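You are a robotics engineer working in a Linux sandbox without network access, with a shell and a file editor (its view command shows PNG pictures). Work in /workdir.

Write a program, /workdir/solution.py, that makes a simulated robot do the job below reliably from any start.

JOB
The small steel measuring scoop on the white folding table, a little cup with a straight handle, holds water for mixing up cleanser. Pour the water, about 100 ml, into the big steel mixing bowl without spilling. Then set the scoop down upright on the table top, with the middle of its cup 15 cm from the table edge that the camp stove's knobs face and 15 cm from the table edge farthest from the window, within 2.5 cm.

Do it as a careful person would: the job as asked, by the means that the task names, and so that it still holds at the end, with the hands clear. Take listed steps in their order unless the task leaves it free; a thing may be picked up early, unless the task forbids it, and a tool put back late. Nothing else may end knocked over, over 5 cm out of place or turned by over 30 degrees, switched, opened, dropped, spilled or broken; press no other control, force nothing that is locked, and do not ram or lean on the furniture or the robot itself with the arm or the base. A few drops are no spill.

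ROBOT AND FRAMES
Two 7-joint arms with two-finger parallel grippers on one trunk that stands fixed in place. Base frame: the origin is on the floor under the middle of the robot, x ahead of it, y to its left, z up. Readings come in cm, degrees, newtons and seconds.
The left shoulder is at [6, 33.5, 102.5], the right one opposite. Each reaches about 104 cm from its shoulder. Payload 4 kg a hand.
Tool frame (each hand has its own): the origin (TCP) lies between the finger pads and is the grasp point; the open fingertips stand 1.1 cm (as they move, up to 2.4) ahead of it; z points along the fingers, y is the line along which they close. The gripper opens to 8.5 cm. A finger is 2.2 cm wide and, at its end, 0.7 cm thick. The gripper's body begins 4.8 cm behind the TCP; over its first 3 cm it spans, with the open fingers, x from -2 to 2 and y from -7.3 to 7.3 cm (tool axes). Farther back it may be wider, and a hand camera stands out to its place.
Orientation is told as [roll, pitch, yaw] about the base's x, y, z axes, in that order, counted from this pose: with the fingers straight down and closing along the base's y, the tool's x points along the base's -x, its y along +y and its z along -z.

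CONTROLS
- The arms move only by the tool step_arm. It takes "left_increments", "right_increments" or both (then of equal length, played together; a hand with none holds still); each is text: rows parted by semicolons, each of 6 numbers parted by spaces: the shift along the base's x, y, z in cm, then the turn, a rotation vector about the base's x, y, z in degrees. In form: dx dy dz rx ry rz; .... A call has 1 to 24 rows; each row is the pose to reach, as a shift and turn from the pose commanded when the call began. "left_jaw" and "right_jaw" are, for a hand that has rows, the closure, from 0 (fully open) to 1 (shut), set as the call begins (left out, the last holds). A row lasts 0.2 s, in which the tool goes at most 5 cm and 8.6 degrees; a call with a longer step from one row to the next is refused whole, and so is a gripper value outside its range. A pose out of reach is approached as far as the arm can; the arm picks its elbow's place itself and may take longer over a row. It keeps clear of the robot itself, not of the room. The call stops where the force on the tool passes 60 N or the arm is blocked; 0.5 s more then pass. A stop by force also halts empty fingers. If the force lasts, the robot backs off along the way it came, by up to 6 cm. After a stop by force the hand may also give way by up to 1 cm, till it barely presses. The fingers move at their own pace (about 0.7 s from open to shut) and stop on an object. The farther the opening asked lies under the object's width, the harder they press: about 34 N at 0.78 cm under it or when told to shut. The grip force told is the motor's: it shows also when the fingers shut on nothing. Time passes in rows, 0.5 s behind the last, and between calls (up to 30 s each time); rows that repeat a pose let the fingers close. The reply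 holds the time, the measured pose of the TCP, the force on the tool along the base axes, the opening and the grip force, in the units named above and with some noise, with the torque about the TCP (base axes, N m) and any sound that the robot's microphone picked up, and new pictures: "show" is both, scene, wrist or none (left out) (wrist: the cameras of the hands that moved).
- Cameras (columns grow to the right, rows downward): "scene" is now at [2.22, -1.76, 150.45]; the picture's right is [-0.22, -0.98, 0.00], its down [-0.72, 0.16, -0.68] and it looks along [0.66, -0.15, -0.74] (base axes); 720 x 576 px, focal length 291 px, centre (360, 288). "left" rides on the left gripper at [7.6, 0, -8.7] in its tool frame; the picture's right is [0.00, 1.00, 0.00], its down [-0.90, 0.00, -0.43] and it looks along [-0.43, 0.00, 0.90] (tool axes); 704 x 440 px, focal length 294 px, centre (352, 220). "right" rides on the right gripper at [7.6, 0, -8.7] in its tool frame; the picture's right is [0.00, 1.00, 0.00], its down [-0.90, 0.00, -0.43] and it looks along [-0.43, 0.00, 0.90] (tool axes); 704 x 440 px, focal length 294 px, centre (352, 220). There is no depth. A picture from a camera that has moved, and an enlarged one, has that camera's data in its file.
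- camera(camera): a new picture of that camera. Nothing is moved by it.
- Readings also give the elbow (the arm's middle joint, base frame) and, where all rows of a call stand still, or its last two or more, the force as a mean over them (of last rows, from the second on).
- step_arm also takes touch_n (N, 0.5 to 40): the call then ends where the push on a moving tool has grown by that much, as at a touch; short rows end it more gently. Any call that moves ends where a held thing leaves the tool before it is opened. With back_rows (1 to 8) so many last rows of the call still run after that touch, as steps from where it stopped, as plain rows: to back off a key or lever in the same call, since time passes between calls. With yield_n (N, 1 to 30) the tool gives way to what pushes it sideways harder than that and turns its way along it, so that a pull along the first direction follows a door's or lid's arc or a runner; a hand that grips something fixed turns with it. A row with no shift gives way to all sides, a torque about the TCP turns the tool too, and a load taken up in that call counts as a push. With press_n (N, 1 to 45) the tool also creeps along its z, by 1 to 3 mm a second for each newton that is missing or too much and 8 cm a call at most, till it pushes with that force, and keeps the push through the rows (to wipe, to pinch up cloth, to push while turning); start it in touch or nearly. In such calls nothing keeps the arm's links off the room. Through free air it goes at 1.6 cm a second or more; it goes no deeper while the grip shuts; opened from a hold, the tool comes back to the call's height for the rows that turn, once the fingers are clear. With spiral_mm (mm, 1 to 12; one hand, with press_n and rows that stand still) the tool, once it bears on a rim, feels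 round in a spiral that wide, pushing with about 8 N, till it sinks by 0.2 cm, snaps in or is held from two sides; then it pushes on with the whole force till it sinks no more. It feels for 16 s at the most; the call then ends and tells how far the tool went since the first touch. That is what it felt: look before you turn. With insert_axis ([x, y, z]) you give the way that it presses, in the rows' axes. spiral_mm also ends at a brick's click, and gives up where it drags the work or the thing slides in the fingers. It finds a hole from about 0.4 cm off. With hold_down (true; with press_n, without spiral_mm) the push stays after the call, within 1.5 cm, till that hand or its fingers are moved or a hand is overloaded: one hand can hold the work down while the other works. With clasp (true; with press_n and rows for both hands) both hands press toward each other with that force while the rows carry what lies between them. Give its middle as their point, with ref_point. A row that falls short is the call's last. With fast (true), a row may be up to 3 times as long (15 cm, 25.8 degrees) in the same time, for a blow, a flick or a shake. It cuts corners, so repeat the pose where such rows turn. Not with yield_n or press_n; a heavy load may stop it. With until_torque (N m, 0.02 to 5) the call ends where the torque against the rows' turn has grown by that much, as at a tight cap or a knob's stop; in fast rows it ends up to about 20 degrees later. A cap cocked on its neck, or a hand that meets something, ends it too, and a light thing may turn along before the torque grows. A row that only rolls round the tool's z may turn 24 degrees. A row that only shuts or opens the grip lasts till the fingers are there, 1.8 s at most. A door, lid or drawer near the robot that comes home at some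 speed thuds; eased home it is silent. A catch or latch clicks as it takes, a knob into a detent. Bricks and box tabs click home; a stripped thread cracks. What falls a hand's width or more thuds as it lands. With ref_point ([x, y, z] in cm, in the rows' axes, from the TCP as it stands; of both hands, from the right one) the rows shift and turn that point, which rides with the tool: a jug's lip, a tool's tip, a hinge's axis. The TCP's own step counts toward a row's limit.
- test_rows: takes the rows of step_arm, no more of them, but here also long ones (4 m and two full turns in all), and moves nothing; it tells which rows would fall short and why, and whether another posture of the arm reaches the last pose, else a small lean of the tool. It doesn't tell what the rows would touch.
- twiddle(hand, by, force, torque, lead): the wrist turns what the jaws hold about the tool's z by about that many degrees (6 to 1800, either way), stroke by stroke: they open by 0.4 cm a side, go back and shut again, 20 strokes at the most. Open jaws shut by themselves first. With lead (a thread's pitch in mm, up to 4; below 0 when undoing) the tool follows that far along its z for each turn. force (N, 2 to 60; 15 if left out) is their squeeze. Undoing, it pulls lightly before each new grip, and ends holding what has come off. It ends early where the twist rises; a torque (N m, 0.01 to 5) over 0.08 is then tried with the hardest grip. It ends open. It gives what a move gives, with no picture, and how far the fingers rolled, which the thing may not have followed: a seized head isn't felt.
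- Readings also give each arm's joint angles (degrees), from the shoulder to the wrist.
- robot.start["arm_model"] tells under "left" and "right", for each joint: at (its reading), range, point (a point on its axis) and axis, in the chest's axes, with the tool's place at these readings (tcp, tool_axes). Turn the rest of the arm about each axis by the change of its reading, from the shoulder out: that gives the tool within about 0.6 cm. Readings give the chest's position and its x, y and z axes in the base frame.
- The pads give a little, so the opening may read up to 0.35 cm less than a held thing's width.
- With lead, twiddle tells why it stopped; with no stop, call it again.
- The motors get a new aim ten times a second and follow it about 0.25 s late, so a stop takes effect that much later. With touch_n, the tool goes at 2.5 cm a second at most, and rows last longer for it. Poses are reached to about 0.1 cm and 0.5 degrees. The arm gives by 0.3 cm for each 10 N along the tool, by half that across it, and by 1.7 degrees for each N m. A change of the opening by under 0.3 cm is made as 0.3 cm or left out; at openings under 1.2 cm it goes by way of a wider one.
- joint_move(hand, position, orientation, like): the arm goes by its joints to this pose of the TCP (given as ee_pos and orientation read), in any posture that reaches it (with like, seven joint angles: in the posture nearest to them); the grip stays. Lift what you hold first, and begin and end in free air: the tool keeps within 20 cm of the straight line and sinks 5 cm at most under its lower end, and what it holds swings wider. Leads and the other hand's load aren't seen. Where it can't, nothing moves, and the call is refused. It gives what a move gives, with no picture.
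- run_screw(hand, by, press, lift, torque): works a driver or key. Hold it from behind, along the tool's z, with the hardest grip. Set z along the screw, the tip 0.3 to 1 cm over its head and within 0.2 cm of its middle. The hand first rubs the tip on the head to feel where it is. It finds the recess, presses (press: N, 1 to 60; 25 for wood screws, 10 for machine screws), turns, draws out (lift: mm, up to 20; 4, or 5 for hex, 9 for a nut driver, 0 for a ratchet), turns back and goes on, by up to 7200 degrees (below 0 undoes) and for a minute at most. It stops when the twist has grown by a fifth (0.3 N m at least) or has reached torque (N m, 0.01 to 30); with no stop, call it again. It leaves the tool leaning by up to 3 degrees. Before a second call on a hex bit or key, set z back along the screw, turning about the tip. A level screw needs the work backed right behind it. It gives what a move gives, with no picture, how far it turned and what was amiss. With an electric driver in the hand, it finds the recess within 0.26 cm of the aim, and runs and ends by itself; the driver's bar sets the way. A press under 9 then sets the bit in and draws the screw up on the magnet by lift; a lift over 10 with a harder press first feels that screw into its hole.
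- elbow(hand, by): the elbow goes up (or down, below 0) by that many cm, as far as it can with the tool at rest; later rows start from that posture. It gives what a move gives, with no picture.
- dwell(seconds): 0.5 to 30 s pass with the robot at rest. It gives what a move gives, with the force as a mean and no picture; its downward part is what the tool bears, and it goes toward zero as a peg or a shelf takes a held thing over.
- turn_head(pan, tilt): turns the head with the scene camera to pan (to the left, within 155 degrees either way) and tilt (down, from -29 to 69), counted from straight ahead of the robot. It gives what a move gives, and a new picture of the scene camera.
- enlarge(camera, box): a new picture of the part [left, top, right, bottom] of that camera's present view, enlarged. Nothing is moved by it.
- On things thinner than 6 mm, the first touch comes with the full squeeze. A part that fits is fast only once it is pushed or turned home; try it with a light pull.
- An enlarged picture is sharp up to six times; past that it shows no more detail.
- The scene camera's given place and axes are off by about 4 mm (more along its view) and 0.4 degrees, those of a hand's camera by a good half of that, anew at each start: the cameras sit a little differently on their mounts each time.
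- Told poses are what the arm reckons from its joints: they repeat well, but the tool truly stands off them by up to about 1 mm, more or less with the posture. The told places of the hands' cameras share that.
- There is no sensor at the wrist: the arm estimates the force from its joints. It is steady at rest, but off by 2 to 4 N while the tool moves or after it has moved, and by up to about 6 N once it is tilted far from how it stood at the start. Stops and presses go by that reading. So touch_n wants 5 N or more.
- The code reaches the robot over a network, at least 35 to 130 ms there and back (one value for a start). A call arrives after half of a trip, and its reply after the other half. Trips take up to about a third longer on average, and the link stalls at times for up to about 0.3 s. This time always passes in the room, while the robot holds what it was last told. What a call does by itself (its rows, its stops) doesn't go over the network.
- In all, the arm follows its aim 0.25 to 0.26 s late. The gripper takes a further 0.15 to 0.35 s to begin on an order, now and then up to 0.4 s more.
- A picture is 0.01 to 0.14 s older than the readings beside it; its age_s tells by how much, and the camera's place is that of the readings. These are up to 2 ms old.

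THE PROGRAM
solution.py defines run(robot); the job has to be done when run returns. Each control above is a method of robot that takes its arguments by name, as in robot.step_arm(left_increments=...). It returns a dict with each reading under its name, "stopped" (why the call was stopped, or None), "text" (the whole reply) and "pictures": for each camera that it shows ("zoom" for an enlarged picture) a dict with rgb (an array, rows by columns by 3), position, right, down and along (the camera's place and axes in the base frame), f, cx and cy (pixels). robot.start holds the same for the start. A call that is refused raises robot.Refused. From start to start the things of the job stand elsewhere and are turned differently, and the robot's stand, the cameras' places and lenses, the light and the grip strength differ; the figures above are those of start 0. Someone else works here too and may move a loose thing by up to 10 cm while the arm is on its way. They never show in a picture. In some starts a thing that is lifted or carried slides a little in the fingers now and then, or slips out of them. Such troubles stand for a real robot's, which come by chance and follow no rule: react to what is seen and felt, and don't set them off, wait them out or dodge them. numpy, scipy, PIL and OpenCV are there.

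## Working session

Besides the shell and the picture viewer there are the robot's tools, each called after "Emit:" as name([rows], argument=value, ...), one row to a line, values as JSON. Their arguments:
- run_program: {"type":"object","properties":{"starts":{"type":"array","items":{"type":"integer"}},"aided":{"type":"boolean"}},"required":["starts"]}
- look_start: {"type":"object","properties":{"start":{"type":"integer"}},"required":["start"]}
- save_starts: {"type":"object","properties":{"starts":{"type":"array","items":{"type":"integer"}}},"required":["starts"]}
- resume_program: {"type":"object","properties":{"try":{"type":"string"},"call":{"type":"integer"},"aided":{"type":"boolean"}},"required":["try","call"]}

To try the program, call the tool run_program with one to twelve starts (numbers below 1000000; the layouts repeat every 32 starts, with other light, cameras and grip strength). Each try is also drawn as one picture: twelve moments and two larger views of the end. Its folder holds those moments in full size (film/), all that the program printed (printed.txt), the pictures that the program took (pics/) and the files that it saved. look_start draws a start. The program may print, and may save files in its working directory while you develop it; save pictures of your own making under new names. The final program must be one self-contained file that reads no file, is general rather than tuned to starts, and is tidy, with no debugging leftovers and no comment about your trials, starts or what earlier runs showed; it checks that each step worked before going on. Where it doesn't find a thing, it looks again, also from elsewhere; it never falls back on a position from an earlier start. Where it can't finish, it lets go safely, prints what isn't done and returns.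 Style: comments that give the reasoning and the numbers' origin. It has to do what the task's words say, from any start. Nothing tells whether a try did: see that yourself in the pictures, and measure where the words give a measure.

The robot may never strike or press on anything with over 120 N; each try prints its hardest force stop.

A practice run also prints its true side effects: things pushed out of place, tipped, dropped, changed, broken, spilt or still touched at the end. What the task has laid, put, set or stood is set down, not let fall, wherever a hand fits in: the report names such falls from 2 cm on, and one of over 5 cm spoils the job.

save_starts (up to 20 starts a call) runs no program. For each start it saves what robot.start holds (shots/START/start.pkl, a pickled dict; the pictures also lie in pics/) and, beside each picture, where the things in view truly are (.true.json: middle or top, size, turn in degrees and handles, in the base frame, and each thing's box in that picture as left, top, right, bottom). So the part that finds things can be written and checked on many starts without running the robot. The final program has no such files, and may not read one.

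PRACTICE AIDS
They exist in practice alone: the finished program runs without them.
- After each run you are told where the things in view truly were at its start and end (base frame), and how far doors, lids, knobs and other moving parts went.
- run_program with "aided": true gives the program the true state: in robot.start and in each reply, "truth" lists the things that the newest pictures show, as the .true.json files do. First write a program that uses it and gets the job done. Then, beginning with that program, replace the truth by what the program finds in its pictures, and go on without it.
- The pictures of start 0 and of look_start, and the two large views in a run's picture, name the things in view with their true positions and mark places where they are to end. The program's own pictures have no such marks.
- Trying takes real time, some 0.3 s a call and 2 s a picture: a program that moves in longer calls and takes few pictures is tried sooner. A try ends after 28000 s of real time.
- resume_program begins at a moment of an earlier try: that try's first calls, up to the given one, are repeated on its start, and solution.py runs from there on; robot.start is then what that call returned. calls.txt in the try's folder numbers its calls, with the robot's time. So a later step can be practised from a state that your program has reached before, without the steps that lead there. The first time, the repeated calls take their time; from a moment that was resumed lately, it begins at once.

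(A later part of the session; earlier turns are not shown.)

```bash
cd /workdir && sed -n 330,640p dev/final.py
```

```text
    profile = np.median(np.nan_to_num(cuts, nan=255), 0)
    dark = profile < 0.45 * profile[0]
    return replace(table, stove=depth[dark.argmax()]) if dark.any() else None


def find_bowl(pic, table, hidden):
    """The middle of the bowl's rim on the strip before the stove, or None."""
    places = lattice((5, TABLE_WIDTH - 5, 0.5), (0, table.stove - BOWL_R + 4, 0.5))
    middles = table.point(*places.T, BOWL_H)
    scores = ring_scores(pic, middles, BOWL_R, 0.5, hidden)
    return middles[scores.argmax()] if scores.max() > SEEN else None


def cup_candidates(pic, table, bowl, hidden):
    """The three likeliest places of the cup's rim: before the stove, or fallen into the bowl."""
    places = lattice((1, TABLE_WIDTH - 1, 0.25), (1, table.stove - 2, 0.25))
    middles = table.point(*places.T, CUP_H)
    out = level_distance(middles, bowl)
    middles = np.vstack([middles[out > BOWL_R], middles[out < BOWL_FLOOR_R - 2] + BOWL_FLOOR_H * UP])
    scores = ring_scores(pic, middles, CUP_R, 0.25, hidden)
    for _ in range(3):
        best = middles[scores.argmax()]
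        yield best
        scores[level_distance(middles, best) < CUP_R] = -1


def find_cup(pic, near, reach, hidden):
    """The middle of the standing cup's rim within `reach` of `near`, or None.

    Only an upright cup shows a ring of this size at this height.
    """
    middles = near + lattice((-reach, reach, 0.1), (-reach, reach, 0.1), (0, 0, 1))
    scores = ring_scores(pic, middles, CUP_R, 0.1, hidden)
    if scores.max() < SEEN:
        return None
    cup = middles[scores.argmax()]
    image, spokes = blur(pic["rgb"].mean(2), 0.7), heading(np.arange(0, 360, 3.0))
    terms = np.column_stack([spokes[:, :2], np.ones(len(spokes))])
    for band in (0.3, 0.15):
        # The sharpest step on each spoke; the radius is left free, so the rim's thickness cancels.
        out = np.linspace(-band, band, 41)
        cuts = sample(pic, image, cup + (CUP_R + out)[None, :, None] * spokes[:, None])
        step = np.nan_to_num(abs(cuts[:, 4:] - cuts[:, :-4]))
        (dx, dy, _), _ = robust_fit(terms, out[step.argmax(1) + 2], band, 0.05)
        cup = cup + [dx, dy, 0]
    return cup


def find_handle(pic, cup):
    """The direction in which both edges of a strip 1.6 to 2 cm wide run off the cup, or None."""
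    field = edge_field(pic, 0.12 * pixels_per_cm(pic, cup), 0.012)
    az = np.arange(360.0)
    out, half = np.linspace(CUP_R + 0.9, HANDLE_END - 1.1, 30), np.linspace(0.8, 1.0, 30)
    spine = cup - 0.2 * UP + out[:, None] * heading(az)[:, None]
    offset = half[:, None] * heading(az + 90)[:, None]
    scores = np.minimum(*[outline_score(pic, field, spine + s * offset, 0.7) for s in (1, -1)])
    best = sum(np.roll(scores, k) for k in range(-2, 3)).argmax()
    return az[best] if scores[best] > SEEN else None


def finger_offset(pic, tcp, axes):
    """How far along the tool's y the middle between the open fingertips seems to lie.

    The camera's given place is off by about as much as the 0.33 cm that the open fingers leave
    on each side of the cup. The fingertips mirror each other, so their mirror line shows the error.
    """
    field = edge_field(pic, 0.7, 0.04)
    middle = tcp + 0.3 * axes[:, 2]
    (column, row), scale = project(pic, middle), pixels_per_cm(pic, middle)
    out, rows = np.meshgrid(np.arange(3.8, 6.2, 0.04), row + np.arange(-2, 1.5, 0.04) * scale)
    shifts = np.arange(-0.8, 0.8, 0.01)
    match = []
    for shift in shifts:
        right, left = (lookup(field, np.dstack([column + (shift + s * out) * scale, rows]))
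                       for s in (1, -1))
        match.append(np.nansum(right * left * [1, -1]))
    return shifts[np.argmax(match)]


def find_hold(pic, tcp, axes, hold):
    """The hold as the picture shows it, to about 0.5 cm and 5 degrees; or None.

    Between flat pads the cup can only slide in their plane and pivot about the closing line:
    its rim shows the slide, and its floor's place within the rim shows the pivot.
    """
    best = np.array([0, 0, hold.dip])
    for spread, ranges in ((2.5, [(-2, 3.6, 0.15), (-3.2, 2, 0.2), (-25, 25, 5)]),
                           (1.2, [(-0.3, 0.3, 0.05), (-0.4, 0.4, 0.1), (-5, 5, 1)])):
        field = edge_field(pic, spread, 0.02)
        field[int(project(pic, tcp + axes @ PALM_EDGE)[1]):] = np.nan
        tries = best + lattice(*ranges)
        x, z, dip = tries.T
        c, s, zero = np.cos(np.radians(dip)), np.sin(np.radians(dip)), np.zeros_like(dip)
        up, ahead = np.stack([c, zero, -s], -1)[:, None], np.stack([s, zero, c], -1)[:, None]
        circle = CIRCLE[:, :1] * ahead + CIRCLE[:, 1:2] * [0, 1, 0]
        middle = np.stack([x, zero + hold.rim[1], z], -1)[:, None]
        rim, floor = (outline_score(pic, field, tcp + ring @ axes.T) for ring in
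                      (middle + CUP_R * circle, middle - (CUP_H - 0.15) * up + CUP_FOOT_R * circle))
        # The water's edge looks like a rim that has slid down, and the floor may be too dark to
        # tell the pivot: in doubt, the hold is as it was.
        slide = np.hypot(x - hold.rim[0], z - hold.rim[2])
        i = (rim + floor - 0.1 * np.minimum(slide, 2) - 0.005 * abs(dip - hold.dip)).argmax()
        best = tries[i]
    if rim[i] < SEEN:
        return None
    return Hold(np.array([best[0], hold.rim[1], best[1]]), best[2], hold.handle)


def bowl_tint(pic, bowl, hidden):
    """How much bluer the bowl's floor is than its wall. A layer of water adds about 0.08."""
    rgb = pic["rgb"].astype(np.float32) + 5
    tint = np.log(rgb[..., 2] / rgb[..., 0])
    tint[hidden | (pic["rgb"].max(2) > 235)] = np.nan      # glare has no colour
    means = []
    for radii, depth in ((np.arange(1, 6.5, 0.2), BOWL_H - BOWL_FLOOR_H), (np.arange(12, 12.8, 0.2), 1.3)):
        values = sample(pic, tint, bowl - depth * UP + radii[:, None, None] * CIRCLE)
        means.append(np.nanmedian(values) if np.isfinite(values).any() else np.nan)
    return means[0] - means[1]


# ---------------------------------------------------------------- planning

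def bowl_clearance(points, scene):
    """The bowl counts as a solid drum, unless the scoop is in it: then its wall counts as a cone."""
    out, height = level_distance(points, scene.bowl), points[..., 2] - TABLE_Z
    if level_distance(scene.cup, scene.bowl) > BOWL_R:
        return outside(out - BOWL_R, height - BOWL_H)
    wall = np.interp(height, [BOWL_FLOOR_H, BOWL_H], [BOWL_FLOOR_R, BOWL_MOUTH_R])
    return outside(wall - out, height - BOWL_H)


def clearance(points, table, scene):
    """The least distance from the points to the table, stove, pot, bowl and the scoop's handle."""
    behind = (points - table.corner) @ table.across - table.stove
    height = points[..., 2] - TABLE_Z
    out, aside, over = ((points - scene.cup) @ way
                        for way in (heading(scene.handle), heading(scene.handle + 90), UP))
    return np.min([height + 0.5,      # the table's height is known better than the things' places
                   outside(-behind - KNOB_OUT, height - KNOB_H),
                   outside(-behind, height - STOVE_H),
                   POT_SETBACK - behind,
                   bowl_clearance(points, scene),
                   outside(-out, out - HANDLE_END, abs(aside) - 1, abs(over + 0.2) - 0.2)])


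def plan_grips(table, scene):
    """Directions and holds with which the open hand can slide in along its fingers, best first."""
    plans = []
    for az, dip in itertools.product(table.az + 90 + np.arange(-80, 66, 5), range(40, 86, 5)):
        hold = Hold.planned(dip, wrap(scene.handle - az))
        tcp, axes = hold.tool_pose(scene.cup, az)
        swept = HAND - np.array([0, 1, 2, 4, 7, 11])[:, None, None] * UP
        gap = clearance(tcp + swept @ axes.T, table, scene)
        reach = np.linalg.norm(tcp + 10 * UP - WRIST_BACK * axes[:, 2] - SHOULDER)
        # Room comes first, up to 1.2 cm (twice the error of the places). Then: a dip at which the
        # camera looks straight into the cup, an easy reach, and a handle that is out of the way of
        # pouring to the right, which keeps the right arm's wrist on the side away from the stove.
        cost = (4 * max(0, 1.2 - gap) + abs(dip - 55) / 25 + max(0, reach - EASY_REACH) / 2
                + abs(wrap(az - azimuth(scene.cup - SHOULDER))) / 60
                + (not 40 <= hold.handle % 360 <= 225) + max(0, 40 - abs(hold.handle)) / 20)
        if gap > -0.5:                # the knobs are modelled as one rail, which errs on the safe side
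            plans.append((cost, az, hold))
    return [plan[1:] for plan in sorted(plans, key=lambda plan: plan[0])]


def pour_poses(hold, spot, lip_az, tips):
    """Tool poses that tip the cup by `tips` about its lip, which stays over `spot`.

    The lip lies at `lip_az` from the tool's direction, between two fingers, so the water misses
    them. Tipping alone would swing the wrist far round; a turn about the vertical makes up for
    that, so that the hand keeps pointing away from the shoulder, give or take 30 degrees.
    """
    level, hinge = tool_axes(0, hold.dip), heading(lip_az + 90)
    lip = hold.rim + CUP_R * heading(lip_az) @ level
    swing = -30 * np.sign(lip_az) - azimuth(turn(hinge, FULL_TIP) @ level[:, 2])
    points = np.vstack([HAND, hold.outline()]) - lip
    poses = []
    for tip in tips:
        axes = turn(UP, azimuth(spot - SHOULDER) + swing * tip / FULL_TIP) @ turn(hinge, tip) @ level
        height = HEADROOM - (points @ axes[2]).min()
        poses.append((spot + height * UP - axes @ lip, axes))
    return poses


# ---------------------------------------------------------------- the arm

class Arm:
    """One arm, moved by poses of its tool in the base frame."""

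    def __init__(self, robot, hand):
        self.robot, self.hand = robot, hand
        self.read(robot.start)

    def read(self, reply):
        self.tcp = np.array(reply[self.hand + "_ee_pos"], float)
        angles = reply[self.hand + "_orientation"]
        self.axes = Rotation.from_euler("xyz", angles, degrees=True).as_matrix() @ TOOL_DOWN
        self.width = reply[self.hand + "_gripper_width"]
        self.squeeze = reply[self.hand + "_grasp_force"]

    def rows(self, poses):
        text = "; ".join(" ".join(f"{x:.3f}" for x in (*(tcp - self.tcp), *turn_between(self.axes, axes)))
                         for tcp, axes in poses)
        return {self.hand + "_increments": text}

    def is_at(self, tcp, axes):
        return np.linalg.norm(tcp - self.tcp) < 0.8 and np.linalg.norm(turn_between(self.axes, axes)) < 3

    def reaches(self, poses):
        return "fall short" not in self.robot.test_rows(**self.rows(poses))["text"]

    def play(self, poses, **options):
        """Go through the poses, one a row. False if the arm was stopped or fell short."""
        for first in range(0, len(poses), 24):
            part = poses[first:first + 24]
            reply = self.robot.step_arm(**self.rows(part), **options)
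            self.read(reply)
            if reply["stopped"] or not self.is_at(*part[-1]):
                return False
        return True

    def go(self, tcp, axes=None, step=4.0, swing=8.0, **options):
        """Go straight, easing in and out, by at most `step` cm and `swing` degrees a row."""
        shift = tcp - self.tcp
        spin = np.zeros(3) if axes is None else turn_between(self.axes, axes)
        count = int(np.pi / 2 * max(np.linalg.norm(shift) / step, np.linalg.norm(spin) / swing)) + 2
        shares = (1 - np.cos(np.pi * np.arange(1, count + 1) / count)) / 2
        return self.play([(self.tcp + s * shift, turn(spin, s) @ self.axes) for s in shares], **options)

    def go_by_joints(self, tcp, axes, **options):
        angles = Rotation.from_matrix(axes @ TOOL_DOWN).as_euler("xyz", degrees=True)
        try:
            self.read(self.robot.joint_move(hand=self.hand, position=tcp.tolist(),
                                            orientation=angles.tolist(), **options))
        except self.robot.Refused:
            return False
        return self.is_at(tcp, axes)

    def open_to(self, width):
        self.play([(self.tcp, self.axes)] * 3, **{self.hand + "_jaw": 1 - width / FULL_OPENING})

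    def wait(self, seconds):
        self.read(self.robot.dwell(seconds=seconds))

    def look(self):
        return self.robot.camera(camera=self.hand)["pictures"][self.hand]

    def look_closer(self, pic, point, reach):
        """An enlarged picture of what lies within `reach` cm of the point."""
        size = np.array(pic["rgb"].shape[1::-1])
        half = size / 2 * min(1, 2 * reach * pixels_per_cm(pic, point) / size[1])
        middle = np.clip(project(pic, point), half, size - half)
        box = [int(x) for x in (*(middle - half), *(middle + half))]
        return self.robot.enlarge(camera=self.hand, box=box)["pictures"]["zoom"]


# ---------------------------------------------------------------- the job

class Job:
    def __init__(self, robot):
        self.robot = robot
        self.arm = Arm(robot, "right")
        self.table = self.scene = None
        self.hold = None                  # set while the fingers are shut on the scoop
        self.tipped = self.water_seen = self.placed = False
        self.falls = 0

    # -- looking

    def hidden(self, pic):
        """Mask of the pixels that the fingers and the held scoop cover."""
        if self.hold is None:
            solids = [FINGERS[FINGERS[:, 1] * side > 0] for side in (1, -1)]
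        else:
            solids = [np.vstack([FINGERS, self.hold.outline()[:-1]])]
        return covered(pic, *[self.arm.tcp + solid @ self.arm.axes.T for solid in solids])

    def overlook(self, table, along):
        """The pose from which the camera looks straight down on the strip before the stove.

        From 48 cm up it sees about 110 cm along the table; 6 cm in, it is surely over the top and
        the fingers cover only floor. The camera leans 25 degrees to the fingers, hence the dip.
        """
        axes = tool_axes(table.az + 90, 65)
        return table.point(along, 6, 48) - axes @ HAND_CAMERA, axes

    def go_overlook(self, table, along):
        """Go there in the elbow-up posture, from which the grips and the pour are in reach."""
        tcp, axes = self.overlook(table, along)
        if self.arm.tcp[2] < TABLE_Z + 25:
            self.arm.go(at_height(self.arm.tcp, TABLE_Z + 25))
        return self.arm.go_by_joints(tcp, axes, like=ELBOW_UP) or self.arm.go(tcp, axes)

    def park_left_arm(self):
        left = Arm(self.robot, "left")
        if not (left.go(PARK) or left.go_by_joints(PARK, TOOL_DOWN)):
            raise Trouble("the left arm could not be moved out of the way")

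    def find_table(self):
        for pan, tilt in ((0, 52), (25, 52), (-25, 52), (0, 35), (0, 65)):
            rough = find_corner(self.robot.turn_head(pan=pan, tilt=tilt)["pictures"]["scene"])
            if rough is None:
                continue
            for along in (36, 20):
                self.go_overlook(rough, along)
                self.table = measure_table(self.arm.look(), rough)
                if self.table is not None:
                    return
        raise Trouble("the table's corner and the stove were not found")

    def survey(self, views=(36, 22, 50, 12)):
```

```bash
cd /workdir && sed -n 640,1000p dev/final.py; cat dev/wrap.py
```

```text
    def survey(self, views=(36, 22, 50, 12)):
        """Find the bowl and the scoop, looking from one place after another along the table."""
        bowl = None
        for along in views:
            if not self.arm.is_at(*self.overlook(self.table, along)):
                self.go_overlook(self.table, along)
            pic = self.arm.look()
            hidden = self.hidden(pic)
            seen = find_bowl(pic, self.table, hidden)
            bowl = bowl if seen is None else seen
            if bowl is None:
                continue
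            for near in cup_candidates(pic, self.table, bowl, hidden):
                close = self.arm.look_closer(pic, near, HANDLE_END + 1.5)
                # From aside the cup's floor may pass for its rim, up to 3 cm off.
                cup = find_cup(close, near, 3.5, self.hidden(close))
                handle = None if cup is None else find_handle(close, cup)
                if handle is not None:
                    self.scene = Scene(cup, handle, bowl)
                    return
        raise Trouble("the bowl was not found" if bowl is None else "no upright scoop was found")

    def tighten(self):
        """Close on the cup, no farther than it takes to press with 14 N, seven times its weight.

        Fingers that are told to shut would snap after a slipping cup and flick it over.
        """
        for width in (7.4, 7.1, 6.8):
            if self.arm.squeeze < 14 and width < self.arm.width - 0.2:
                self.arm.open_to(width)

    def feel_hold(self):
        """A slack grip may only mean that the tapered cup has crept up, so close a little first."""
        if self.arm.squeeze < 7:
            self.tighten()
        if self.arm.squeeze < 7:
            raise Dropped

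    def check_hold(self):
        """Follow the scoop's sliding in the fingers; returns the picture that showed it."""
        self.feel_hold()
        pic = self.arm.look()
        self.hold = find_hold(pic, self.arm.tcp, self.arm.axes, self.hold) or self.hold
        return pic

    # -- taking the scoop

    def choose_grip(self):
        for az, hold in plan_grips(self.table, self.scene)[:25]:
            tcp, axes = hold.tool_pose(self.scene.cup, az)
            way = [tcp + 6 * UP - 9 * axes[:, 2], tcp, tcp + (CARRY_Z - self.scene.cup[2]) * UP]
            if self.arm.reaches([(point, axes) for point in way]):
                return az, hold
        raise Trouble("there is no room or reach for the hand at the scoop")

    def cup_if_unmoved(self, pic):
        """The cup's place as this picture shows it; None if the cup or the bowl has been moved."""
        hidden = self.hidden(pic)
        cup, bowl = find_cup(pic, self.scene.cup, 1.5, hidden), find_bowl(pic, self.table, hidden)
        return cup if bowl is None or level_distance(bowl, self.scene.bowl) < 2.5 else None

    def slide_in(self):
        """Bring the open fingers round the cup. False if things are not where the survey saw them."""
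        az, hold = self.choose_grip()
        tcp, axes = hold.tool_pose(self.scene.cup, az)
        # Someone may move things meanwhile, so look from above, and again from 5.5 cm short of the
        # grip, where the fingertips are about to pass the rim.
        above, short = 6 * UP - 9 * axes[:, 2], -5.5 * axes[:, 2]
        for stand_off, step in ((above, 4.0), (short, 2.0)):
            if not self.arm.go(tcp + stand_off, axes, step):
                return False
            pic = self.arm.look()
            cup = self.cup_if_unmoved(pic)
            if cup is None:
                return False
            offset = finger_offset(pic, self.arm.tcp, self.arm.axes)
            tcp = hold.tool_pose(cup - offset * axes[:, 1], az)[0]
        hold = replace(hold, rim=hold.rim + [0, offset, 0])
        if self.arm.go(tcp + short, axes) and self.arm.go(tcp, axes, step=0.8, touch_n=8):
            seen = find_hold(self.arm.look(), self.arm.tcp, self.arm.axes, hold)
            if seen is not None and np.linalg.norm(seen.rim - hold.rim) < 1.5:
                self.hold = seen
                return True
        self.back_out()
        return False

    def pick_up(self):
        """Take the scoop and lift it just off the table."""
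        for _ in range(5):
            if self.slide_in():
                self.tighten()
                if HELD_WIDTH[0] < self.arm.width < HELD_WIDTH[1]:
                    self.check_hold()
                    self.carry(self.rim() + 1.5 * UP, step=0.6)
                    self.check_hold()
                    return
                self.let_go()
            self.survey()
        raise Trouble("the fingers could not be brought round the scoop")

    def raise_scoop(self):
        """Lift it to carrying height; if it slid halfway out of the pads, stand it back instead."""
        before, low = self.hold, self.rim()
        self.carry(at_height(low, CARRY_Z), step=0.8)
        self.check_hold()
        if np.linalg.norm(self.hold.rim - before.rim) < 1.7 and abs(self.hold.dip - before.dip) < 18:
            return True
        self.stand_at(low)
        return False

    # -- carrying and pouring

    def rim(self):
        return self.arm.tcp + self.arm.axes @ self.hold.rim

    def carry(self, rim, az=None, step=2.5):
        """Move the scoop, level, at 12 cm/s at most and easing in and out, so that it won't slosh."""
        az = azimuth(self.arm.axes[:, 2]) if az is None else az
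        self.ensure(self.arm.go(*self.hold.tool_pose(rim, az), step=step, swing=5))

    def ensure(self, arrived):
        if not arrived:
            self.arm.wait(0.5)        # if the scoop is just falling out, let the fingers show it
        self.feel_hold()
        if not arrived:
            raise Trouble("the arm was stopped on its way with the scoop")

    def go_over_bowl(self):
        """Carry the scoop over the bowl, as it stands now; returns the picture taken there."""
        rise = 0
        for _ in range(6):
            az = azimuth(self.scene.bowl - SHOULDER)
            # Short of the middle by so much that the camera sees the bowl's floor beyond the scoop.
            short = np.interp(self.hold.dip, [40, 55, 70], [14, 8, 4]) + rise / 2
            self.carry(at_height(self.scene.bowl, CARRY_Z + rise) - short * heading(az), az)
            pic = self.check_hold()
            bowl = find_bowl(pic, self.table, self.hidden(pic))
            if bowl is None:
                rise = min(rise + 10, 20)
                continue
            stayed = level_distance(bowl, self.scene.bowl) < 2.5
            self.scene.bowl = bowl
            if stayed and rise == 0:
                return pic
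            rise = 0
        raise Trouble("the bowl was not found under the scoop")

    def plan_pour(self):
        """The spot and the lip to pour by: the bowl's middle if the arm reaches, else nearer by."""
        side = -1 if 0 <= self.hold.handle % 360 <= 225 else 1      # away from the handle
        toward_robot = -heading(azimuth(self.scene.bowl - SHOULDER))
        for short, lip_az in itertools.product((1.5, 3.5, 5.5), (45 * side, 58 * side)):
            spot = self.scene.bowl + short * toward_robot      # still well over the bowl's floor
            if self.arm.reaches(pour_poses(self.hold, spot, lip_az, np.linspace(0, FULL_TIP, 19))):
                return spot, lip_az
        raise Trouble("the arm cannot tip the scoop over the bowl")

    def pour(self):
        pic = self.go_over_bowl()
        dry = bowl_tint(pic, self.scene.bowl, self.hidden(pic))
        over_bowl = self.arm.tcp, self.arm.axes
        spot, lip_az = self.plan_pour()
        # The half-filled cup holds its water up to about 35 degrees; from 20 on, tip at 7.5 degrees
        # a second, for a thin stream.
        tips = np.r_[np.arange(0, 20, 3.0), np.arange(20, FULL_TIP + 1, 1.5)]
        poses = pour_poses(self.hold, spot, lip_az, tips)
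        self.ensure(self.arm.go(*poses[0], step=1.5, swing=4))
        self.arm.play(poses[1:])
        self.arm.wait(1.5)
        self.check_hold()
        mouth = self.arm.axes @ tool_axes(0, self.hold.dip)[2]
        self.tipped = mouth[2] < 0
        # Come back the same way from wherever the arm got to, and only then judge the pour.
        reached = np.argmin([np.linalg.norm(turn_between(self.arm.axes, axes)) for _, axes in poses])
        self.arm.go(*poses[reached])
        self.ensure(self.arm.play(poses[reached::-2]) and self.arm.go(*over_bowl, step=1.5))
        pic = self.check_hold()
        self.water_seen |= bowl_tint(pic, self.scene.bowl, self.hidden(pic)) - dry > 0.035

    # -- putting it down

    def back_out(self):
        """Draw the open fingers back along their length, the way that passes the handle."""
        self.arm.go(self.arm.tcp - 9 * self.arm.axes[:, 2], step=1.5)

    def let_go(self):
        self.arm.open_to(FULL_OPENING)
        self.hold = None
        self.back_out()

    def stand_at(self, place):
        """Lower the level scoop on to the table at the place, and let go once the table bears it."""
        for height in (4.0, 1.5):
            self.carry(at_height(place, TABLE_Z + CUP_H + height), step=2.0)
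            self.check_hold()
        # The fingertips would meet the table with the TCP 1.7 cm up, so the cup must touch before.
        # The force reading wavers in motion: a stop counts where the hold says the foot is down,
        # or where a second try gets no lower.
        for _ in range(6):
            before = self.arm.tcp[2]
            self.arm.go(at_height(self.arm.tcp, TABLE_Z + 1.7), step=0.3, touch_n=6)
            self.feel_hold()
            if self.rim()[2] < TABLE_Z + CUP_H + 0.8 or before - self.arm.tcp[2] < 0.3:
                break
        self.let_go()

    def set_down(self):
        goal = self.table.point(GOAL, GOAL)
        if self.rim()[2] > CARRY_Z - 4:
            self.carry(at_height(goal, CARRY_Z), azimuth(goal - SHOULDER), step=3.5)
            self.check_hold()
        self.stand_at(goal)

    # -- the whole

    def do_round(self):
        """Pick the scoop up and do what is left. True if that ended with setting it on its spot."""
        self.pick_up()
        # The empty scoop is only shifted if it is near its spot already; else it must clear the bowl.
        near = self.tipped and level_distance(self.rim(), self.table.point(GOAL, GOAL)) < 8
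        if not near and not self.raise_scoop():
            return False
        for _ in range(2):
            if not self.tipped:
                self.pour()
        self.set_down()
        return True

    def work(self):
        self.park_left_arm()
        self.find_table()
        self.survey()
        for _ in range(8):
            try:
                set_down = self.do_round()
            except Dropped:
                set_down = False
                self.falls += 1
                self.let_go()
            self.survey(views=(30, 18, 45))
            place = self.table.place_of(self.scene.cup)
            self.placed = set_down and np.linalg.norm(place - GOAL) < GOAL_SLACK
            if self.tipped and self.placed:
                print(f"The scoop stands {place[1]:.1f} cm from the knobs' edge "
                      f"and {place[0]:.1f} cm from the edge farthest from the window.")
                return
        raise Trouble("eight rounds were not enough")

    def give_up(self):
        """Stand the scoop on the table if it is still held, and lift the hand clear."""
        try:
            if self.hold is not None:
                self.set_down()
        except Trouble:
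            self.stand_at(self.rim())
        except Dropped:
            self.let_go()
        if self.table is not None:
            self.go_overlook(self.table, 30)

    def report(self):
        if self.falls:
            print(f"The scoop slipped out of the fingers {self.falls} time(s); water may have been spilt.")
        if not self.tipped:
            print("Not done: the scoop has not been emptied into the bowl.")
        elif not self.water_seen:
            print("The scoop was emptied over the bowl, but the water could not be seen in it.")
        else:
            print("The water is in the bowl.")
        if not self.placed:
            print("Not done: the scoop was not seen standing on its spot.")


def run(robot):
    job = Job(robot)
    try:
        job.work()
    except (Trouble, robot.Refused) as why:
        print("Stopped:", why)
        try:
            job.give_up()
        except (Trouble, Dropped, robot.Refused):
            print("Not done: the hand could not be brought clear.")
    job.report()

# ---- dev only
import pickle, inspect
class Rec:
    def __init__(s,robot):
        s.r=robot; s.start=robot.start; s.Refused=robot.Refused; s.log=[]; s.T={}; s.note('start',robot.start,{})
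    def note(s,name,rep,kw):
        t=rep.get('truth') or []
        if isinstance(t,dict): t=t.get('things',t)
        for x in t: s.T[x['name']]=x
        e={k:v for k,v in rep.items() if k not in('pictures','truth','text')}
        e['pics']={k:{**v,'rgb':cv2.imencode('.png',v['rgb'])[1]} for k,v in rep.get('pictures',{}).items()}
        e['T']={k:s.T.get(k) for k in ('measuring cup','steel mixing bowl','glass pot lid','left burner knob')}; e['seen']=[x['name'] for x in t]; e['name']=name; e['text']=rep.get('text')
        fr=[f for f in inspect.stack(0) if isinstance(f.frame.f_locals.get('self'),Job)]
        e['tag']='/'.join(f.function for f in fr[::-1] if f.function!='work'); e['kw']={k:v for k,v in kw.items() if 'incr' not in k}
        if fr:
            j=fr[0].frame.f_locals['self']; e['state']={k:(dict(vars(getattr(j,k))) if getattr(j,k) is not None else None) for k in ('table','scene','hold')}
        s.log.append(e)
    def __getattr__(s,name):
        def f(**kw):
            try: rep=getattr(s.r,name)(**kw)
            except s.Refused as why:
                s.note(name,{'stopped':'REFUSED '+str(why)},kw); raise
            s.note(name,rep,kw); return rep
        return f
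_run=run
def run(robot):
    r=Rec(robot)
    try: _run(r)
    finally: pickle.dump(r.log,open('log.pkl','wb'))
```

```bash
cd /workdir && cat dev/final.py dev/wrap.py > solution.py && ls runs/019_start4 runs/019_start38 | head -30 && cat dev/an.py
```

```text
runs/019_start38:
calls.txt
film
film.png
log.pkl
pics
printed.txt
solution.py

runs/019_start4:
calls.txt
film
film.png
log.pkl
pics
printed.txt
solution.py
import sys,glob,pickle,numpy as np; sys.path.insert(0,'dev')
from per import tool_pose,heading,UP,wrap
def cupc(k): return np.array(k['centre'])+4.3*heading(k['yaw']-180)
def an(run,verbose=False):
    L=pickle.load(open(run+'/log.pkl','rb')); last=None; prev={}; ev=[]; h0=None; worst=(0,0)
    for i,e in enumerate(L):
        if e.get('right_ee_pos'): last=e
        c,b=e['T']['measuring cup'],e['T']['steel mixing bowl']; p,R=tool_pose(last)
        held=(e.get('state') or {}).get('hold') and 7<last['right_gripper_width']<8.2
        if e.get('stopped') and not (e['tag'].endswith('stand_at') and 'left the' not in e['stopped']): ev.append(f"{i} {e['tag']} STOP {e['stopped'][:90]}")
        if e.get('text') and ('out of reach' in e['text'] or 'fall short' in e['text']): ev.append(f"{i} {e['tag']} "+[l for l in e['text'].split('\n') if 'short' in l][0][:130])
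        if e.get('text') and 'sound' in e['text']: ev.append(f"{i} {e['tag']} "+[l for l in e['text'].split('\n') if 'sound' in l][0][:100])
        for n,k in (('cup',c),('bowl',b)):
            if k and n in prev and not(n=='cup' and held) and np.linalg.norm(np.array(k['centre'])-prev[n]['centre'])>(0.5 if n=='cup' else 0.3):
                ev.append(f"{i} {e['tag']} t{last['t']} {n} moved {prev[n]['centre']} {prev[n]['yaw']} -> {k['centre']} {k['yaw']} tcp {np.round(p)}")
            if k: prev[n]=k
        if c and held:
            ih=R.T@(np.array(c['centre'])-p)
            if h0 is None: h0=ih
            worst=max(worst,(round(float(np.linalg.norm(ih-h0)),1),c['tilt'] if 'pour' not in e['tag'] else -1))
        else: h0=None
        if verbose:
            H=(e.get('state') or {}).get('hold')
            print(i,e['name'][:6],e['tag'],last['t'],np.round(p,1),'w',last['right_gripper_width'],c and (c['centre'],c['tilt'],c['foot_top_z'][0]),H and (np.round(H['rim'],1).tolist(),int(H['dip'])),(e.get('stopped') or '')[:30])
    s=''
    K=[e['T']['left burner knob'] for e in L if e['T']['left burner knob']]
    if K and c:
        goal=np.array(K[0]['centre'])-[68.3,19,0]+[49.5,14.2,0]; s='goal err %.1f tilt %s'%(np.linalg.norm((cupc(c)-goal)[:2]),c['tilt'])
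    H=[e['state']['hold'] for e in L if (e.get('state') or {}).get('hold')]
    print(run[5:],'t',last['t'],s,'slide',worst,'grip',H and (int(H[0]['dip']),int(H[0]['handle'])),'|',open(run+'/printed.txt').read().replace('\n',' ').replace('The scoop stands','').replace("cm from the knobs' edge and",'').replace('cm from the edge farthest from the window.','')[:200])
    for x in ev: print('    ',x)
if __name__=='__main__':
    for r in sorted(glob.glob('runs/'+sys.argv[1]+'*')): an(r,len(sys.argv)>2)
```

Emit:
run_program(starts=[40,41,42,43,44,46,47,48,49,50,51,64], aided=true)

```text
start 40: the program ran to its end; ended at 94 s after 49 calls; force stops 0; side effects: none; picture: runs/021_start40/film.png
truly, at the start (base frame, cm): measuring cup middle [71.4, 9.2, 76.6], turned 135.0 degrees; steel mixing bowl middle [82.7, -24.4, 77.9], turned -45.0 degrees; berry skin middle [52.7, -2.3, 74.2], turned -5.0 degrees; glass pot lid middle [79.4, 30.9, 103.9], turned -97.0 degrees; left burner knob middle [71.8, 15.4, 78.8], turned to 0.0 degrees (shut 0.0, open 160.0); left wind shield middle [69.6, 47.4, 90.1], turned to 0.0 degrees (shut 90.0, open 0.0); stock pot middle [79.4, 30.7, 92.0], turned -45.0 degrees
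truly, at the end (base frame, cm): measuring cup middle [51.0, 14.4, 76.6], turned 116.0 degrees; steel mixing bowl middle [82.7, -24.4, 77.9], turned -45.0 degrees; berry skin middle [52.7, -2.3, 74.2], turned -5.0 degrees; igniter button middle [78.5, 9.2, 79.2], slid to -0.0 (shut 0.0, open 0.6); left burner knob middle [71.8, 15.4, 78.8], turned to 0.0 degrees (shut 0.0, open 160.0)
truly, parts that move: left burner knob turns from 0 (shut) to 160 (open) degrees: 0 at the start, 0 to 0 on the way, 0 at the end; left wind shield turns from 90 (shut) to 0 (open) degrees: 0 at the start, 0 to 0 on the way, 0 at the end; igniter button slides from 0 (shut) to 6 (open) mm: -0 at the start, -0 to -0 on the way, -0 at the end; right burner knob turns from 0 (shut) to 160 (open) degrees: 0 at the start, 0 to 0 on the way, 0 at the end; right wind shield turns from 90 (shut) to 0 (open) degrees: 0 at the start, 0 to 0 on the way, 0 at the end; stove lid turns from 0 (shut) to 90 (open) degrees: 90 at the start, 90 to 90 on the way, 90 at the end
The scoop stands 15.2 cm from the knobs' edge and 15.0 cm from the edge farthest from the window.
The water is in the bowl.

start 41: the program ran to its end; ended at 91 s after 49 calls; force stops 0; side effects: none; picture: runs/021_start41/film.png
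truly, at the start (base frame, cm): measuring cup middle [55.5, -5.4, 76.6], turned 135.0 degrees; steel mixing bowl middle [77.0, -21.5, 77.9], turned -44.0 degrees; berry skin middle [45.6, -2.3, 74.2], turned -5.0 degrees; glass pot lid middle [72.3, 30.9, 103.9], turned -97.0 degrees
truly, at the end (base frame, cm): measuring cup middle [42.0, 8.7, 76.6], turned -157.0 degrees; steel mixing bowl middle [77.0, -21.5, 77.9], turned -44.0 degrees; berry skin middle [45.6, -2.3, 74.2], turned -5.0 degrees; left wind shield middle [62.5, 47.4, 90.1], turned to 0.0 degrees (shut 90.0, open 0.0); igniter button middle [71.4, 9.2, 79.2], slid to -0.0 (shut 0.0, open 0.6); left burner knob middle [64.8, 15.4, 78.8], turned to 0.0 degrees (shut 0.0, open 160.0)
truly, parts that move: left wind shield turns from 90 (shut) to 0 (open) degrees: 0 at the start, 0 to 0 on the way, 0 at the end; igniter button slides from 0 (shut) to 6 (open) mm: -0 at the start, -0 to -0 on the way, -0 at the end; right burner knob turns from 0 (shut) to 160 (open) degrees: 0 at the start, 0 to 0 on the way, 0 at the end; left burner knob turns from 0 (shut) to 160 (open) degrees: 0 at the start, 0 to 0 on the way, 0 at the end; right wind shield turns from 90 (shut) to 0 (open) degrees: 0 at the start, 0 to 0 on the way, 0 at the end
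The scoop stands 15.0 cm from the knobs' edge and 15.1 cm from the edge farthest from the window.
The water is in the bowl.

start 42: the program ran to its end; ended at 90 s after 48 calls; force stops 0; side effects: none; picture: runs/021_start42/film.png
truly, at the start (base frame, cm): measuring cup middle [65.7, 1.6, 76.6], turned 135.0 degrees; steel mixing bowl middle [75.6, -24.4, 77.9], turned -45.0 degrees; glass pot lid middle [72.3, 30.9, 103.9], turned -97.0 degrees; left burner knob middle [64.8, 15.4, 78.8], turned to 0.0 degrees (shut 0.0, open 160.0); berry skin middle [45.6, -2.3, 74.2], turned -5.0 degrees; stock pot middle [72.4, 30.7, 92.0], turned -45.0 degrees; igniter button middle [71.4, 9.2, 79.2], slid to -0.0 (shut 0.0, open 0.6); left wind shield middle [62.5, 47.4, 90.1], turned to 0.0 degrees (shut 90.0, open 0.0)
truly, at the end (base frame, cm): measuring cup middle [41.5, 8.8, 76.6], turned -156.0 degrees; steel mixing bowl middle [75.6, -24.4, 77.9], turned -45.0 degrees; berry skin middle [45.6, -2.3, 74.2], turned -5.0 degrees; left wind shield middle [62.5, 47.4, 90.1], turned to 0.0 degrees (shut 90.0, open 0.0); igniter button middle [71.4, 9.2, 79.2], slid to -0.0 (shut 0.0, open 0.6); left burner knob middle [64.8, 15.4, 78.8], turned to 0.0 degrees (shut 0.0, open 160.0)
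truly, parts that move: left burner knob turns from 0 (shut) to 160 (open) degrees: 0 at the start, 0 to 0 on the way, 0 at the end; igniter button slides from 0 (shut) to 6 (open) mm: -0 at the start, -0 to -0 on the way, -0 at the end; left wind shield turns from 90 (shut) to 0 (open) degrees: 0 at the start, 0 to 0 on the way, 0 at the end; right burner knob turns from 0 (shut) to 160 (open) degrees: 0 at the start, 0 to 0 on the way, 0 at the end; right wind shield turns from 90 (shut) to 0 (open) degrees: 0 at the start, 0 to 0 on the way, 0 at the end
The scoop stands 14.9 cm from the knobs' edge and 14.9 cm from the edge farthest from the window.
The water is in the bowl.

start 43: the program ran to its end; ended at 175 s after 101 calls; force stops 0; side effects: measuring cup was dropped, not set down; picture: runs/021_start43/film.png
truly, at the start (base frame, cm): measuring cup middle [52.4, 12.5, 76.6], turned 135.0 degrees; steel mixing bowl middle [75.5, -17.3, 77.9], turned -50.0 degrees; glass pot lid middle [75.9, 34.4, 103.9], turned -97.0 degrees; berry skin middle [49.1, 1.3, 74.2], turned -5.0 degrees
truly, at the end (base frame, cm): measuring cup middle [52.9, 12.1, 76.6], turned -27.0 degrees; steel mixing bowl middle [75.5, -17.1, 77.9], turned -51.0 degrees; berry skin middle [49.1, 1.3, 74.2], turned -5.0 degrees; igniter button middle [74.9, 12.7, 79.2], slid to -0.0 (shut 0.0, open 0.6); left burner knob middle [68.3, 18.9, 78.8], turned to 0.0 degrees (shut 0.0, open 160.0)
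truly, parts that move: igniter button slides from 0 (shut) to 6 (open) mm: -0 at the start, -0 to -0 on the way, -0 at the end; right burner knob turns from 0 (shut) to 160 (open) degrees: 0 at the start, 0 to 0 on the way, 0 at the end; left burner knob turns from 0 (shut) to 160 (open) degrees: 0 at the start, 0 to 0 on the way, 0 at the end; left wind shield turns from 90 (shut) to 0 (open) degrees: 0 at the start, 0 to 0 on the way, 0 at the end; right wind shield turns from 90 (shut) to 0 (open) degrees: 0 at the start, 0 to 0 on the way, 0 at the end
The scoop stands 15.1 cm from the knobs' edge and 14.8 cm from the edge farthest from the window.
The scoop slipped out of the fingers 2 time(s); water may have been spilt.
The scoop was emptied over the bowl, but the water could not be seen in it.

start 44: the program ran to its end; ended at 95 s after 48 calls; force stops 0; side effects: none; picture: runs/021_start44/film.png
truly, at the start (base frame, cm): measuring cup middle [70.7, 2.0, 76.6], turned 135.0 degrees; steel mixing bowl middle [86.2, -20.8, 77.9], turned -45.0 degrees
truly, at the end (base frame, cm): measuring cup middle [52.7, 12.6, 76.6], turned -164.0 degrees; steel mixing bowl middle [86.2, -20.8, 77.9], turned -45.0 degrees; berry skin middle [56.2, 1.3, 74.2], turned -5.0 degrees; igniter button middle [82.0, 12.7, 79.2], slid to -0.0 (shut 0.0, open 0.6); left burner knob middle [75.4, 19.0, 78.8], turned to 0.0 degrees (shut 0.0, open 160.0)
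truly, parts that move: igniter button slides from 0 (shut) to 6 (open) mm: -0 at the start, -0 to -0 on the way, -0 at the end; right burner knob turns from 0 (shut) to 160 (open) degrees: 0 at the start, 0 to 0 on the way, 0 at the end; left burner knob turns from 0 (shut) to 160 (open) degrees: 0 at the start, 0 to 0 on the way, 0 at the end; right wind shield turns from 90 (shut) to 0 (open) degrees: 0 at the start, 0 to 0 on the way, 0 at the end; left wind shield turns from 90 (shut) to 0 (open) degrees: 0 at the start, 0 to 0 on the way, 0 at the end
The scoop stands 15.1 cm from the knobs' edge and 15.3 cm from the edge farthest from the window.
The water is in the bowl.

start 46: the program ran to its end; ended at 90 s after 49 calls; force stops 0; side effects: none; picture: runs/021_start46/film.png
truly, at the start (base frame, cm): measuring cup middle [60.4, 13.0, 76.6], turned 135.0 degrees; steel mixing bowl middle [72.9, -11.5, 77.9], turned 133.0 degrees; glass pot lid middle [72.3, 38.0, 103.9], turned -97.0 degrees; left burner knob middle [64.8, 22.5, 78.8], turned to 0.0 degrees (shut 0.0, open 160.0); stock pot middle [72.4, 37.8, 92.0], turned -45.0 degrees; igniter button middle [71.4, 16.2, 79.2], slid to -0.0 (shut 0.0, open 0.6); berry skin middle [45.6, 4.8, 74.2], turned -5.0 degrees; left wind shield middle [62.5, 54.4, 90.1], turned to 0.0 degrees (shut 90.0, open 0.0); stove grate middle [79.4, 30.9, 81.4], turned -45.0 degrees; camp stove middle [79.8, 30.3, 78.6], turned -45.0 degrees; right burner knob middle [77.6, 9.7, 78.8], turned to 0.0 degrees (shut 0.0, open 160.0)
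truly, at the end (base frame, cm): measuring cup middle [42.0, 15.4, 76.6], turned -154.0 degrees; steel mixing bowl middle [72.9, -11.5, 77.9], turned 134.0 degrees; berry skin middle [45.6, 4.8, 74.2], turned -5.0 degrees; left wind shield middle [62.5, 54.4, 90.1], turned to 0.0 degrees (shut 90.0, open 0.0); igniter button middle [71.4, 16.2, 79.2], slid to -0.0 (shut 0.0, open 0.6); left burner knob middle [64.8, 22.5, 78.8], turned to 0.0 degrees (shut 0.0, open 160.0)
truly, parts that move: left burner knob turns from 0 (shut) to 160 (open) degrees: 0 at the start, 0 to 0 on the way, 0 at the end; igniter button slides from 0 (shut) to 6 (open) mm: -0 at the start, -0 to -0 on the way, -0 at the end; left wind shield turns from 90 (shut) to 0 (open) degrees: 0 at the start, 0 to 0 on the way, 0 at the end; right burner knob turns from 0 (shut) to 160 (open) degrees: 0 at the start, 0 to 0 on the way, 0 at the end; right wind shield turns from 90 (shut) to 0 (open) degrees: 0 at the start, 0 to 0 on the way, 0 at the end
The scoop stands 14.9 cm from the knobs' edge and 15.2 cm from the edge farthest from the window.
The water is in the bowl.

start 47: the program ran to its end; ended at 122 s after 70 calls; force stops 0; side effects: none; picture: runs/021_start47/film.png
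truly, at the start (base frame, cm): measuring cup middle [70.6, 1.7, 76.6], turned 135.0 degrees; steel mixing bowl middle [86.2, -20.8, 77.9], turned -45.0 degrees; berry skin middle [56.2, 1.3, 74.2], turned -5.0 degrees; left burner knob middle [75.4, 19.0, 78.8], turned to 0.0 degrees (shut 0.0, open 160.0); glass pot lid middle [82.9, 34.5, 103.9], turned -97.0 degrees
truly, at the end (base frame, cm): measuring cup middle [53.0, 12.5, 76.6], turned -163.0 degrees; steel mixing bowl middle [86.2, -20.8, 77.9], turned -45.0 degrees; berry skin middle [56.2, 1.3, 74.2], turned -5.0 degrees; igniter button middle [82.0, 12.7, 79.2], slid to -0.0 (shut 0.0, open 0.6); left burner knob middle [75.4, 19.0, 78.8], turned to 0.0 degrees (shut 0.0, open 160.0); right burner knob middle [88.2, 6.2, 78.8], turned to 0.0 degrees (shut 0.0, open 160.0)
truly, parts that move: left burner knob turns from 0 (shut) to 160 (open) degrees: 0 at the start, 0 to 0 on the way, 0 at the end; igniter button slides from 0 (shut) to 6 (open) mm: -0 at the start, -0 to -0 on the way, -0 at the end; right burner knob turns from 0 (shut) to 160 (open) degrees: 0 at the start, 0 to 0 on the way, 0 at the end; right wind shield turns from 90 (shut) to 0 (open) degrees: 0 at the start, 0 to 0 on the way, 0 at the end; left wind shield turns from 90 (shut) to 0 (open) degrees: 0 at the start, 0 to 0 on the way, 0 at the end
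The scoop stands 15.3 cm from the knobs' edge and 15.4 cm from the edge farthest from the window.
The scoop slipped out of the fingers 1 time(s); water may have been spilt.
The water is in the bowl.

start 48: the program ran to its end; ended at 92 s after 48 calls; force stops 0; side effects: none; picture: runs/021_start48/film.png
truly, at the start (base frame, cm): measuring cup middle [56.7, 0.6, 76.6], turned 135.0 degrees; steel mixing bowl middle [79.1, -20.8, 77.9], turned -45.0 degrees; berry skin middle [49.1, 1.3, 74.2], turned -5.0 degrees; left burner knob middle [68.3, 19.0, 78.8], turned to 0.0 degrees (shut 0.0, open 160.0); glass pot lid middle [75.9, 34.5, 103.9], turned -97.0 degrees; stock pot middle [75.9, 34.3, 92.0], turned -45.0 degrees; igniter button middle [74.9, 12.7, 79.2], slid to -0.0 (shut 0.0, open 0.6)
truly, at the end (base frame, cm): measuring cup middle [48.3, 17.7, 76.6], turned 102.0 degrees; steel mixing bowl middle [79.1, -20.8, 77.9], turned -45.0 degrees; berry skin middle [49.1, 1.3, 74.2], turned -5.0 degrees; igniter button middle [74.9, 12.7, 79.2], slid to -0.0 (shut 0.0, open 0.6); left burner knob middle [68.3, 19.0, 78.8], turned to 0.0 degrees (shut 0.0, open 160.0)
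truly, parts that move: left burner knob turns from 0 (shut) to 160 (open) degrees: 0 at the start, 0 to 0 on the way, 0 at the end; igniter button slides from 0 (shut) to 6 (open) mm: -0 at the start, -0 to -0 on the way, -0 at the end; right burner knob turns from 0 (shut) to 160 (open) degrees: 0 at the start, 0 to 0 on the way, 0 at the end; right wind shield turns from 90 (shut) to 0 (open) degrees: 0 at the start, 0 to 0 on the way, 0 at the end; left wind shield turns from 90 (shut) to 0 (open) degrees: 0 at the start, 0 to 0 on the way, 0 at the end
The scoop stands 14.6 cm from the knobs' edge and 15.2 cm from the edge farthest from the window.
The water is in the bowl.

start 49: the program ran to its end; ended at 93 s after 48 calls; force stops 0; side effects: none; picture: runs/021_start49/film.png
truly, at the start (base frame, cm): measuring cup middle [56.8, 13.4, 76.6], turned 135.0 degrees; steel mixing bowl middle [75.6, -24.4, 77.9], turned -45.0 degrees; glass pot lid middle [72.3, 30.9, 103.9], turned -97.0 degrees; stock pot middle [72.4, 30.7, 92.0], turned -45.0 degrees; left wind shield middle [62.5, 47.4, 90.1], turned to 0.0 degrees (shut 90.0, open 0.0); left burner knob middle [64.8, 15.4, 78.8], turned to 0.0 degrees (shut 0.0, open 160.0); berry skin middle [45.6, -2.3, 74.2], turned -5.0 degrees; igniter button middle [71.4, 9.2, 79.2], slid to -0.0 (shut 0.0, open 0.6); stove grate middle [79.4, 23.8, 81.4], turned -45.0 degrees; camp stove middle [79.8, 23.2, 78.6], turned -45.0 degrees; shop towel middle [77.6, -19.9, 74.0], its own corners [[59.3, -19.2, 74.1], [78.4, -38.3, 74.2], [96.0, -20.6, 74.1], [76.9, -1.5, 74.1]], 100% lying open; right burner knob middle [77.6, 2.6, 78.8], turned to 0.0 degrees (shut 0.0, open 160.0)
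truly, at the end (base frame, cm): measuring cup middle [44.6, 14.3, 76.6], turned 103.0 degrees; steel mixing bowl middle [75.6, -24.4, 77.9], turned -45.0 degrees; berry skin middle [45.6, -2.3, 74.2], turned -5.0 degrees; berry skin middle [43.0, -3.4, 74.0], turned -4.0 degrees; left wind shield middle [62.5, 47.4, 90.1], turned to 0.0 degrees (shut 90.0, open 0.0); igniter button middle [71.4, 9.2, 79.2], slid to -0.0 (shut 0.0, open 0.6); left burner knob middle [64.8, 15.4, 78.8], turned to 0.0 degrees (shut 0.0, open 160.0)
truly, parts that move: left wind shield turns from 90 (shut) to 0 (open) degrees: 0 at the start, 0 to 0 on the way, 0 at the end; left burner knob turns from 0 (shut) to 160 (open) degrees: 0 at the start, 0 to 0 on the way, 0 at the end; igniter button slides from 0 (shut) to 6 (open) mm: -0 at the start, -0 to -0 on the way, -0 at the end; right burner knob turns from 0 (shut) to 160 (open) degrees: 0 at the start, 0 to 0 on the way, 0 at the end; right wind shield turns from 90 (shut) to 0 (open) degrees: 0 at the start, 0 to 0 on the way, 0 at the end; stove lid turns from 0 (shut) to 90 (open) degrees: 90 at the start, 90 to 90 on the way, 90 at the end
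The scoop stands 14.7 cm from the knobs' edge and 15.2 cm from the edge farthest from the window.
The water is in the bowl.

start 50: the program ran to its end; ended at 92 s after 55 calls; force stops 0; side effects: measuring cup was dropped, not set down; measuring cup was let fall 10 cm into its place; picture: runs/021_start50/film.png
truly, at the start (base frame, cm): measuring cup middle [45.7, 12.7, 76.6], turned 135.0 degrees; steel mixing bowl middle [81.3, -15.7, 77.9], turned -55.0 degrees; glass pot lid middle [82.9, 34.5, 103.9], turned -97.0 degrees; left burner knob middle [75.4, 19.0, 78.8], turned to 0.0 degrees (shut 0.0, open 160.0)
truly, at the end (base frame, cm): measuring cup middle [79.7, -11.2, 77.0], turned 36.0 degrees; steel mixing bowl middle [81.3, -15.7, 77.9], turned -55.0 degrees; berry skin middle [56.2, 1.3, 74.2], turned -5.0 degrees; igniter button middle [82.0, 12.7, 79.2], slid to -0.0 (shut 0.0, open 0.6); left burner knob middle [75.4, 19.0, 78.8], turned to 0.0 degrees (shut 0.0, open 160.0)
truly, parts that move: left burner knob turns from 0 (shut) to 160 (open) degrees: 0 at the start, 0 to 0 on the way, 0 at the end; igniter button slides from 0 (shut) to 6 (open) mm: -0 at the start, -0 to -0 on the way, -0 at the end; right burner knob turns from 0 (shut) to 160 (open) degrees: 0 at the start, 0 to 0 on the way, 0 at the end; right wind shield turns from 90 (shut) to 0 (open) degrees: 0 at the start, 0 to 0 on the way, 0 at the end
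Stopped: no upright scoop was found
The scoop slipped out of the fingers 1 time(s); water may have been spilt.
The scoop was emptied over the bowl, but the water could not be seen in it.
Not done: the scoop was not seen standing on its spot.

start 51: the program ran to its end; ended at 92 s after 49 calls; force stops 0; side effects: none; picture: runs/021_start51/film.png
truly, at the start (base frame, cm): measuring cup middle [57.0, 10.7, 76.6], turned 135.0 degrees; steel mixing bowl middle [79.1, -20.8, 77.9], turned -45.0 degrees; berry skin middle [49.1, 1.3, 74.2], turned -5.0 degrees; left burner knob middle [68.3, 19.0, 78.8], turned to 0.0 degrees (shut 0.0, open 160.0); glass pot lid middle [75.9, 34.5, 103.9], turned -97.0 degrees; igniter button middle [74.9, 12.7, 79.2], slid to -0.0 (shut 0.0, open 0.6); stock pot middle [75.9, 34.3, 92.0], turned -45.0 degrees
truly, at the end (base frame, cm): measuring cup middle [48.0, 18.1, 76.6], turned 108.0 degrees; steel mixing bowl middle [79.1, -20.8, 77.9], turned -45.0 degrees; berry skin middle [49.1, 1.3, 74.2], turned -5.0 degrees; berry skin middle [46.6, 0.1, 74.0], turned -4.0 degrees; igniter button middle [74.9, 12.7, 79.2], slid to -0.0 (shut 0.0, open 0.6); left burner knob middle [68.3, 19.0, 78.8], turned to 0.0 degrees (shut 0.0, open 160.0)
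truly, parts that move: left burner knob turns from 0 (shut) to 160 (open) degrees: 0 at the start, 0 to 0 on the way, 0 at the end; igniter button slides from 0 (shut) to 6 (open) mm: -0 at the start, -0 to -0 on the way, -0 at the end; right burner knob turns from 0 (shut) to 160 (open) degrees: 0 at the start, 0 to 0 on the way, 0 at the end; left wind shield turns from 90 (shut) to 0 (open) degrees: 0 at the start, 0 to 0 on the way, 0 at the end; right wind shield turns from 90 (shut) to 0 (open) degrees: 0 at the start, 0 to 0 on the way, 0 at the end
The scoop stands 15.1 cm from the knobs' edge and 15.0 cm from the edge farthest from the window.
The water is in the bowl.

start 64: the program ran to its end; ended at 95 s after 49 calls; force stops 0; side effects: none; picture: runs/021_start64/film.png
truly, at the start (base frame, cm): measuring cup middle [63.3, 1.6, 76.6], turned 135.0 degrees; steel mixing bowl middle [79.1, -20.9, 77.9], turned -45.0 degrees; glass pot lid middle [75.9, 34.4, 103.9], turned -97.0 degrees; berry skin middle [49.1, 1.3, 74.2], turned -5.0 degrees; left burner knob middle [68.3, 18.9, 78.8], turned to 0.0 degrees (shut 0.0, open 160.0); stock pot middle [75.9, 34.3, 92.0], turned -45.0 degrees
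truly, at the end (base frame, cm): measuring cup middle [45.1, 12.2, 76.6], turned -158.0 degrees; steel mixing bowl middle [79.1, -20.9, 77.9], turned -45.0 degrees; berry skin middle [49.1, 1.3, 74.2], turned -5.0 degrees; igniter button middle [74.9, 12.7, 79.2], slid to -0.0 (shut 0.0, open 0.6); left burner knob middle [68.3, 18.9, 78.8], turned to 0.0 degrees (shut 0.0, open 160.0)
truly, parts that move: left burner knob turns from 0 (shut) to 160 (open) degrees: 0 at the start, 0 to 0 on the way, 0 at the end; igniter button slides from 0 (shut) to 6 (open) mm: -0 at the start, -0 to -0 on the way, -0 at the end; right burner knob turns from 0 (shut) to 160 (open) degrees: 0 at the start, 0 to 0 on the way, 0 at the end; right wind shield turns from 90 (shut) to 0 (open) degrees: 0 at the start, 0 to 0 on the way, 0 at the end; left wind shield turns from 90 (shut) to 0 (open) degrees: 0 at the start, 0 to 0 on the way, 0 at the end
The scoop stands 14.7 cm from the knobs' edge and 15.0 cm from the edge farthest from the window.
The water is in the bowl.
```

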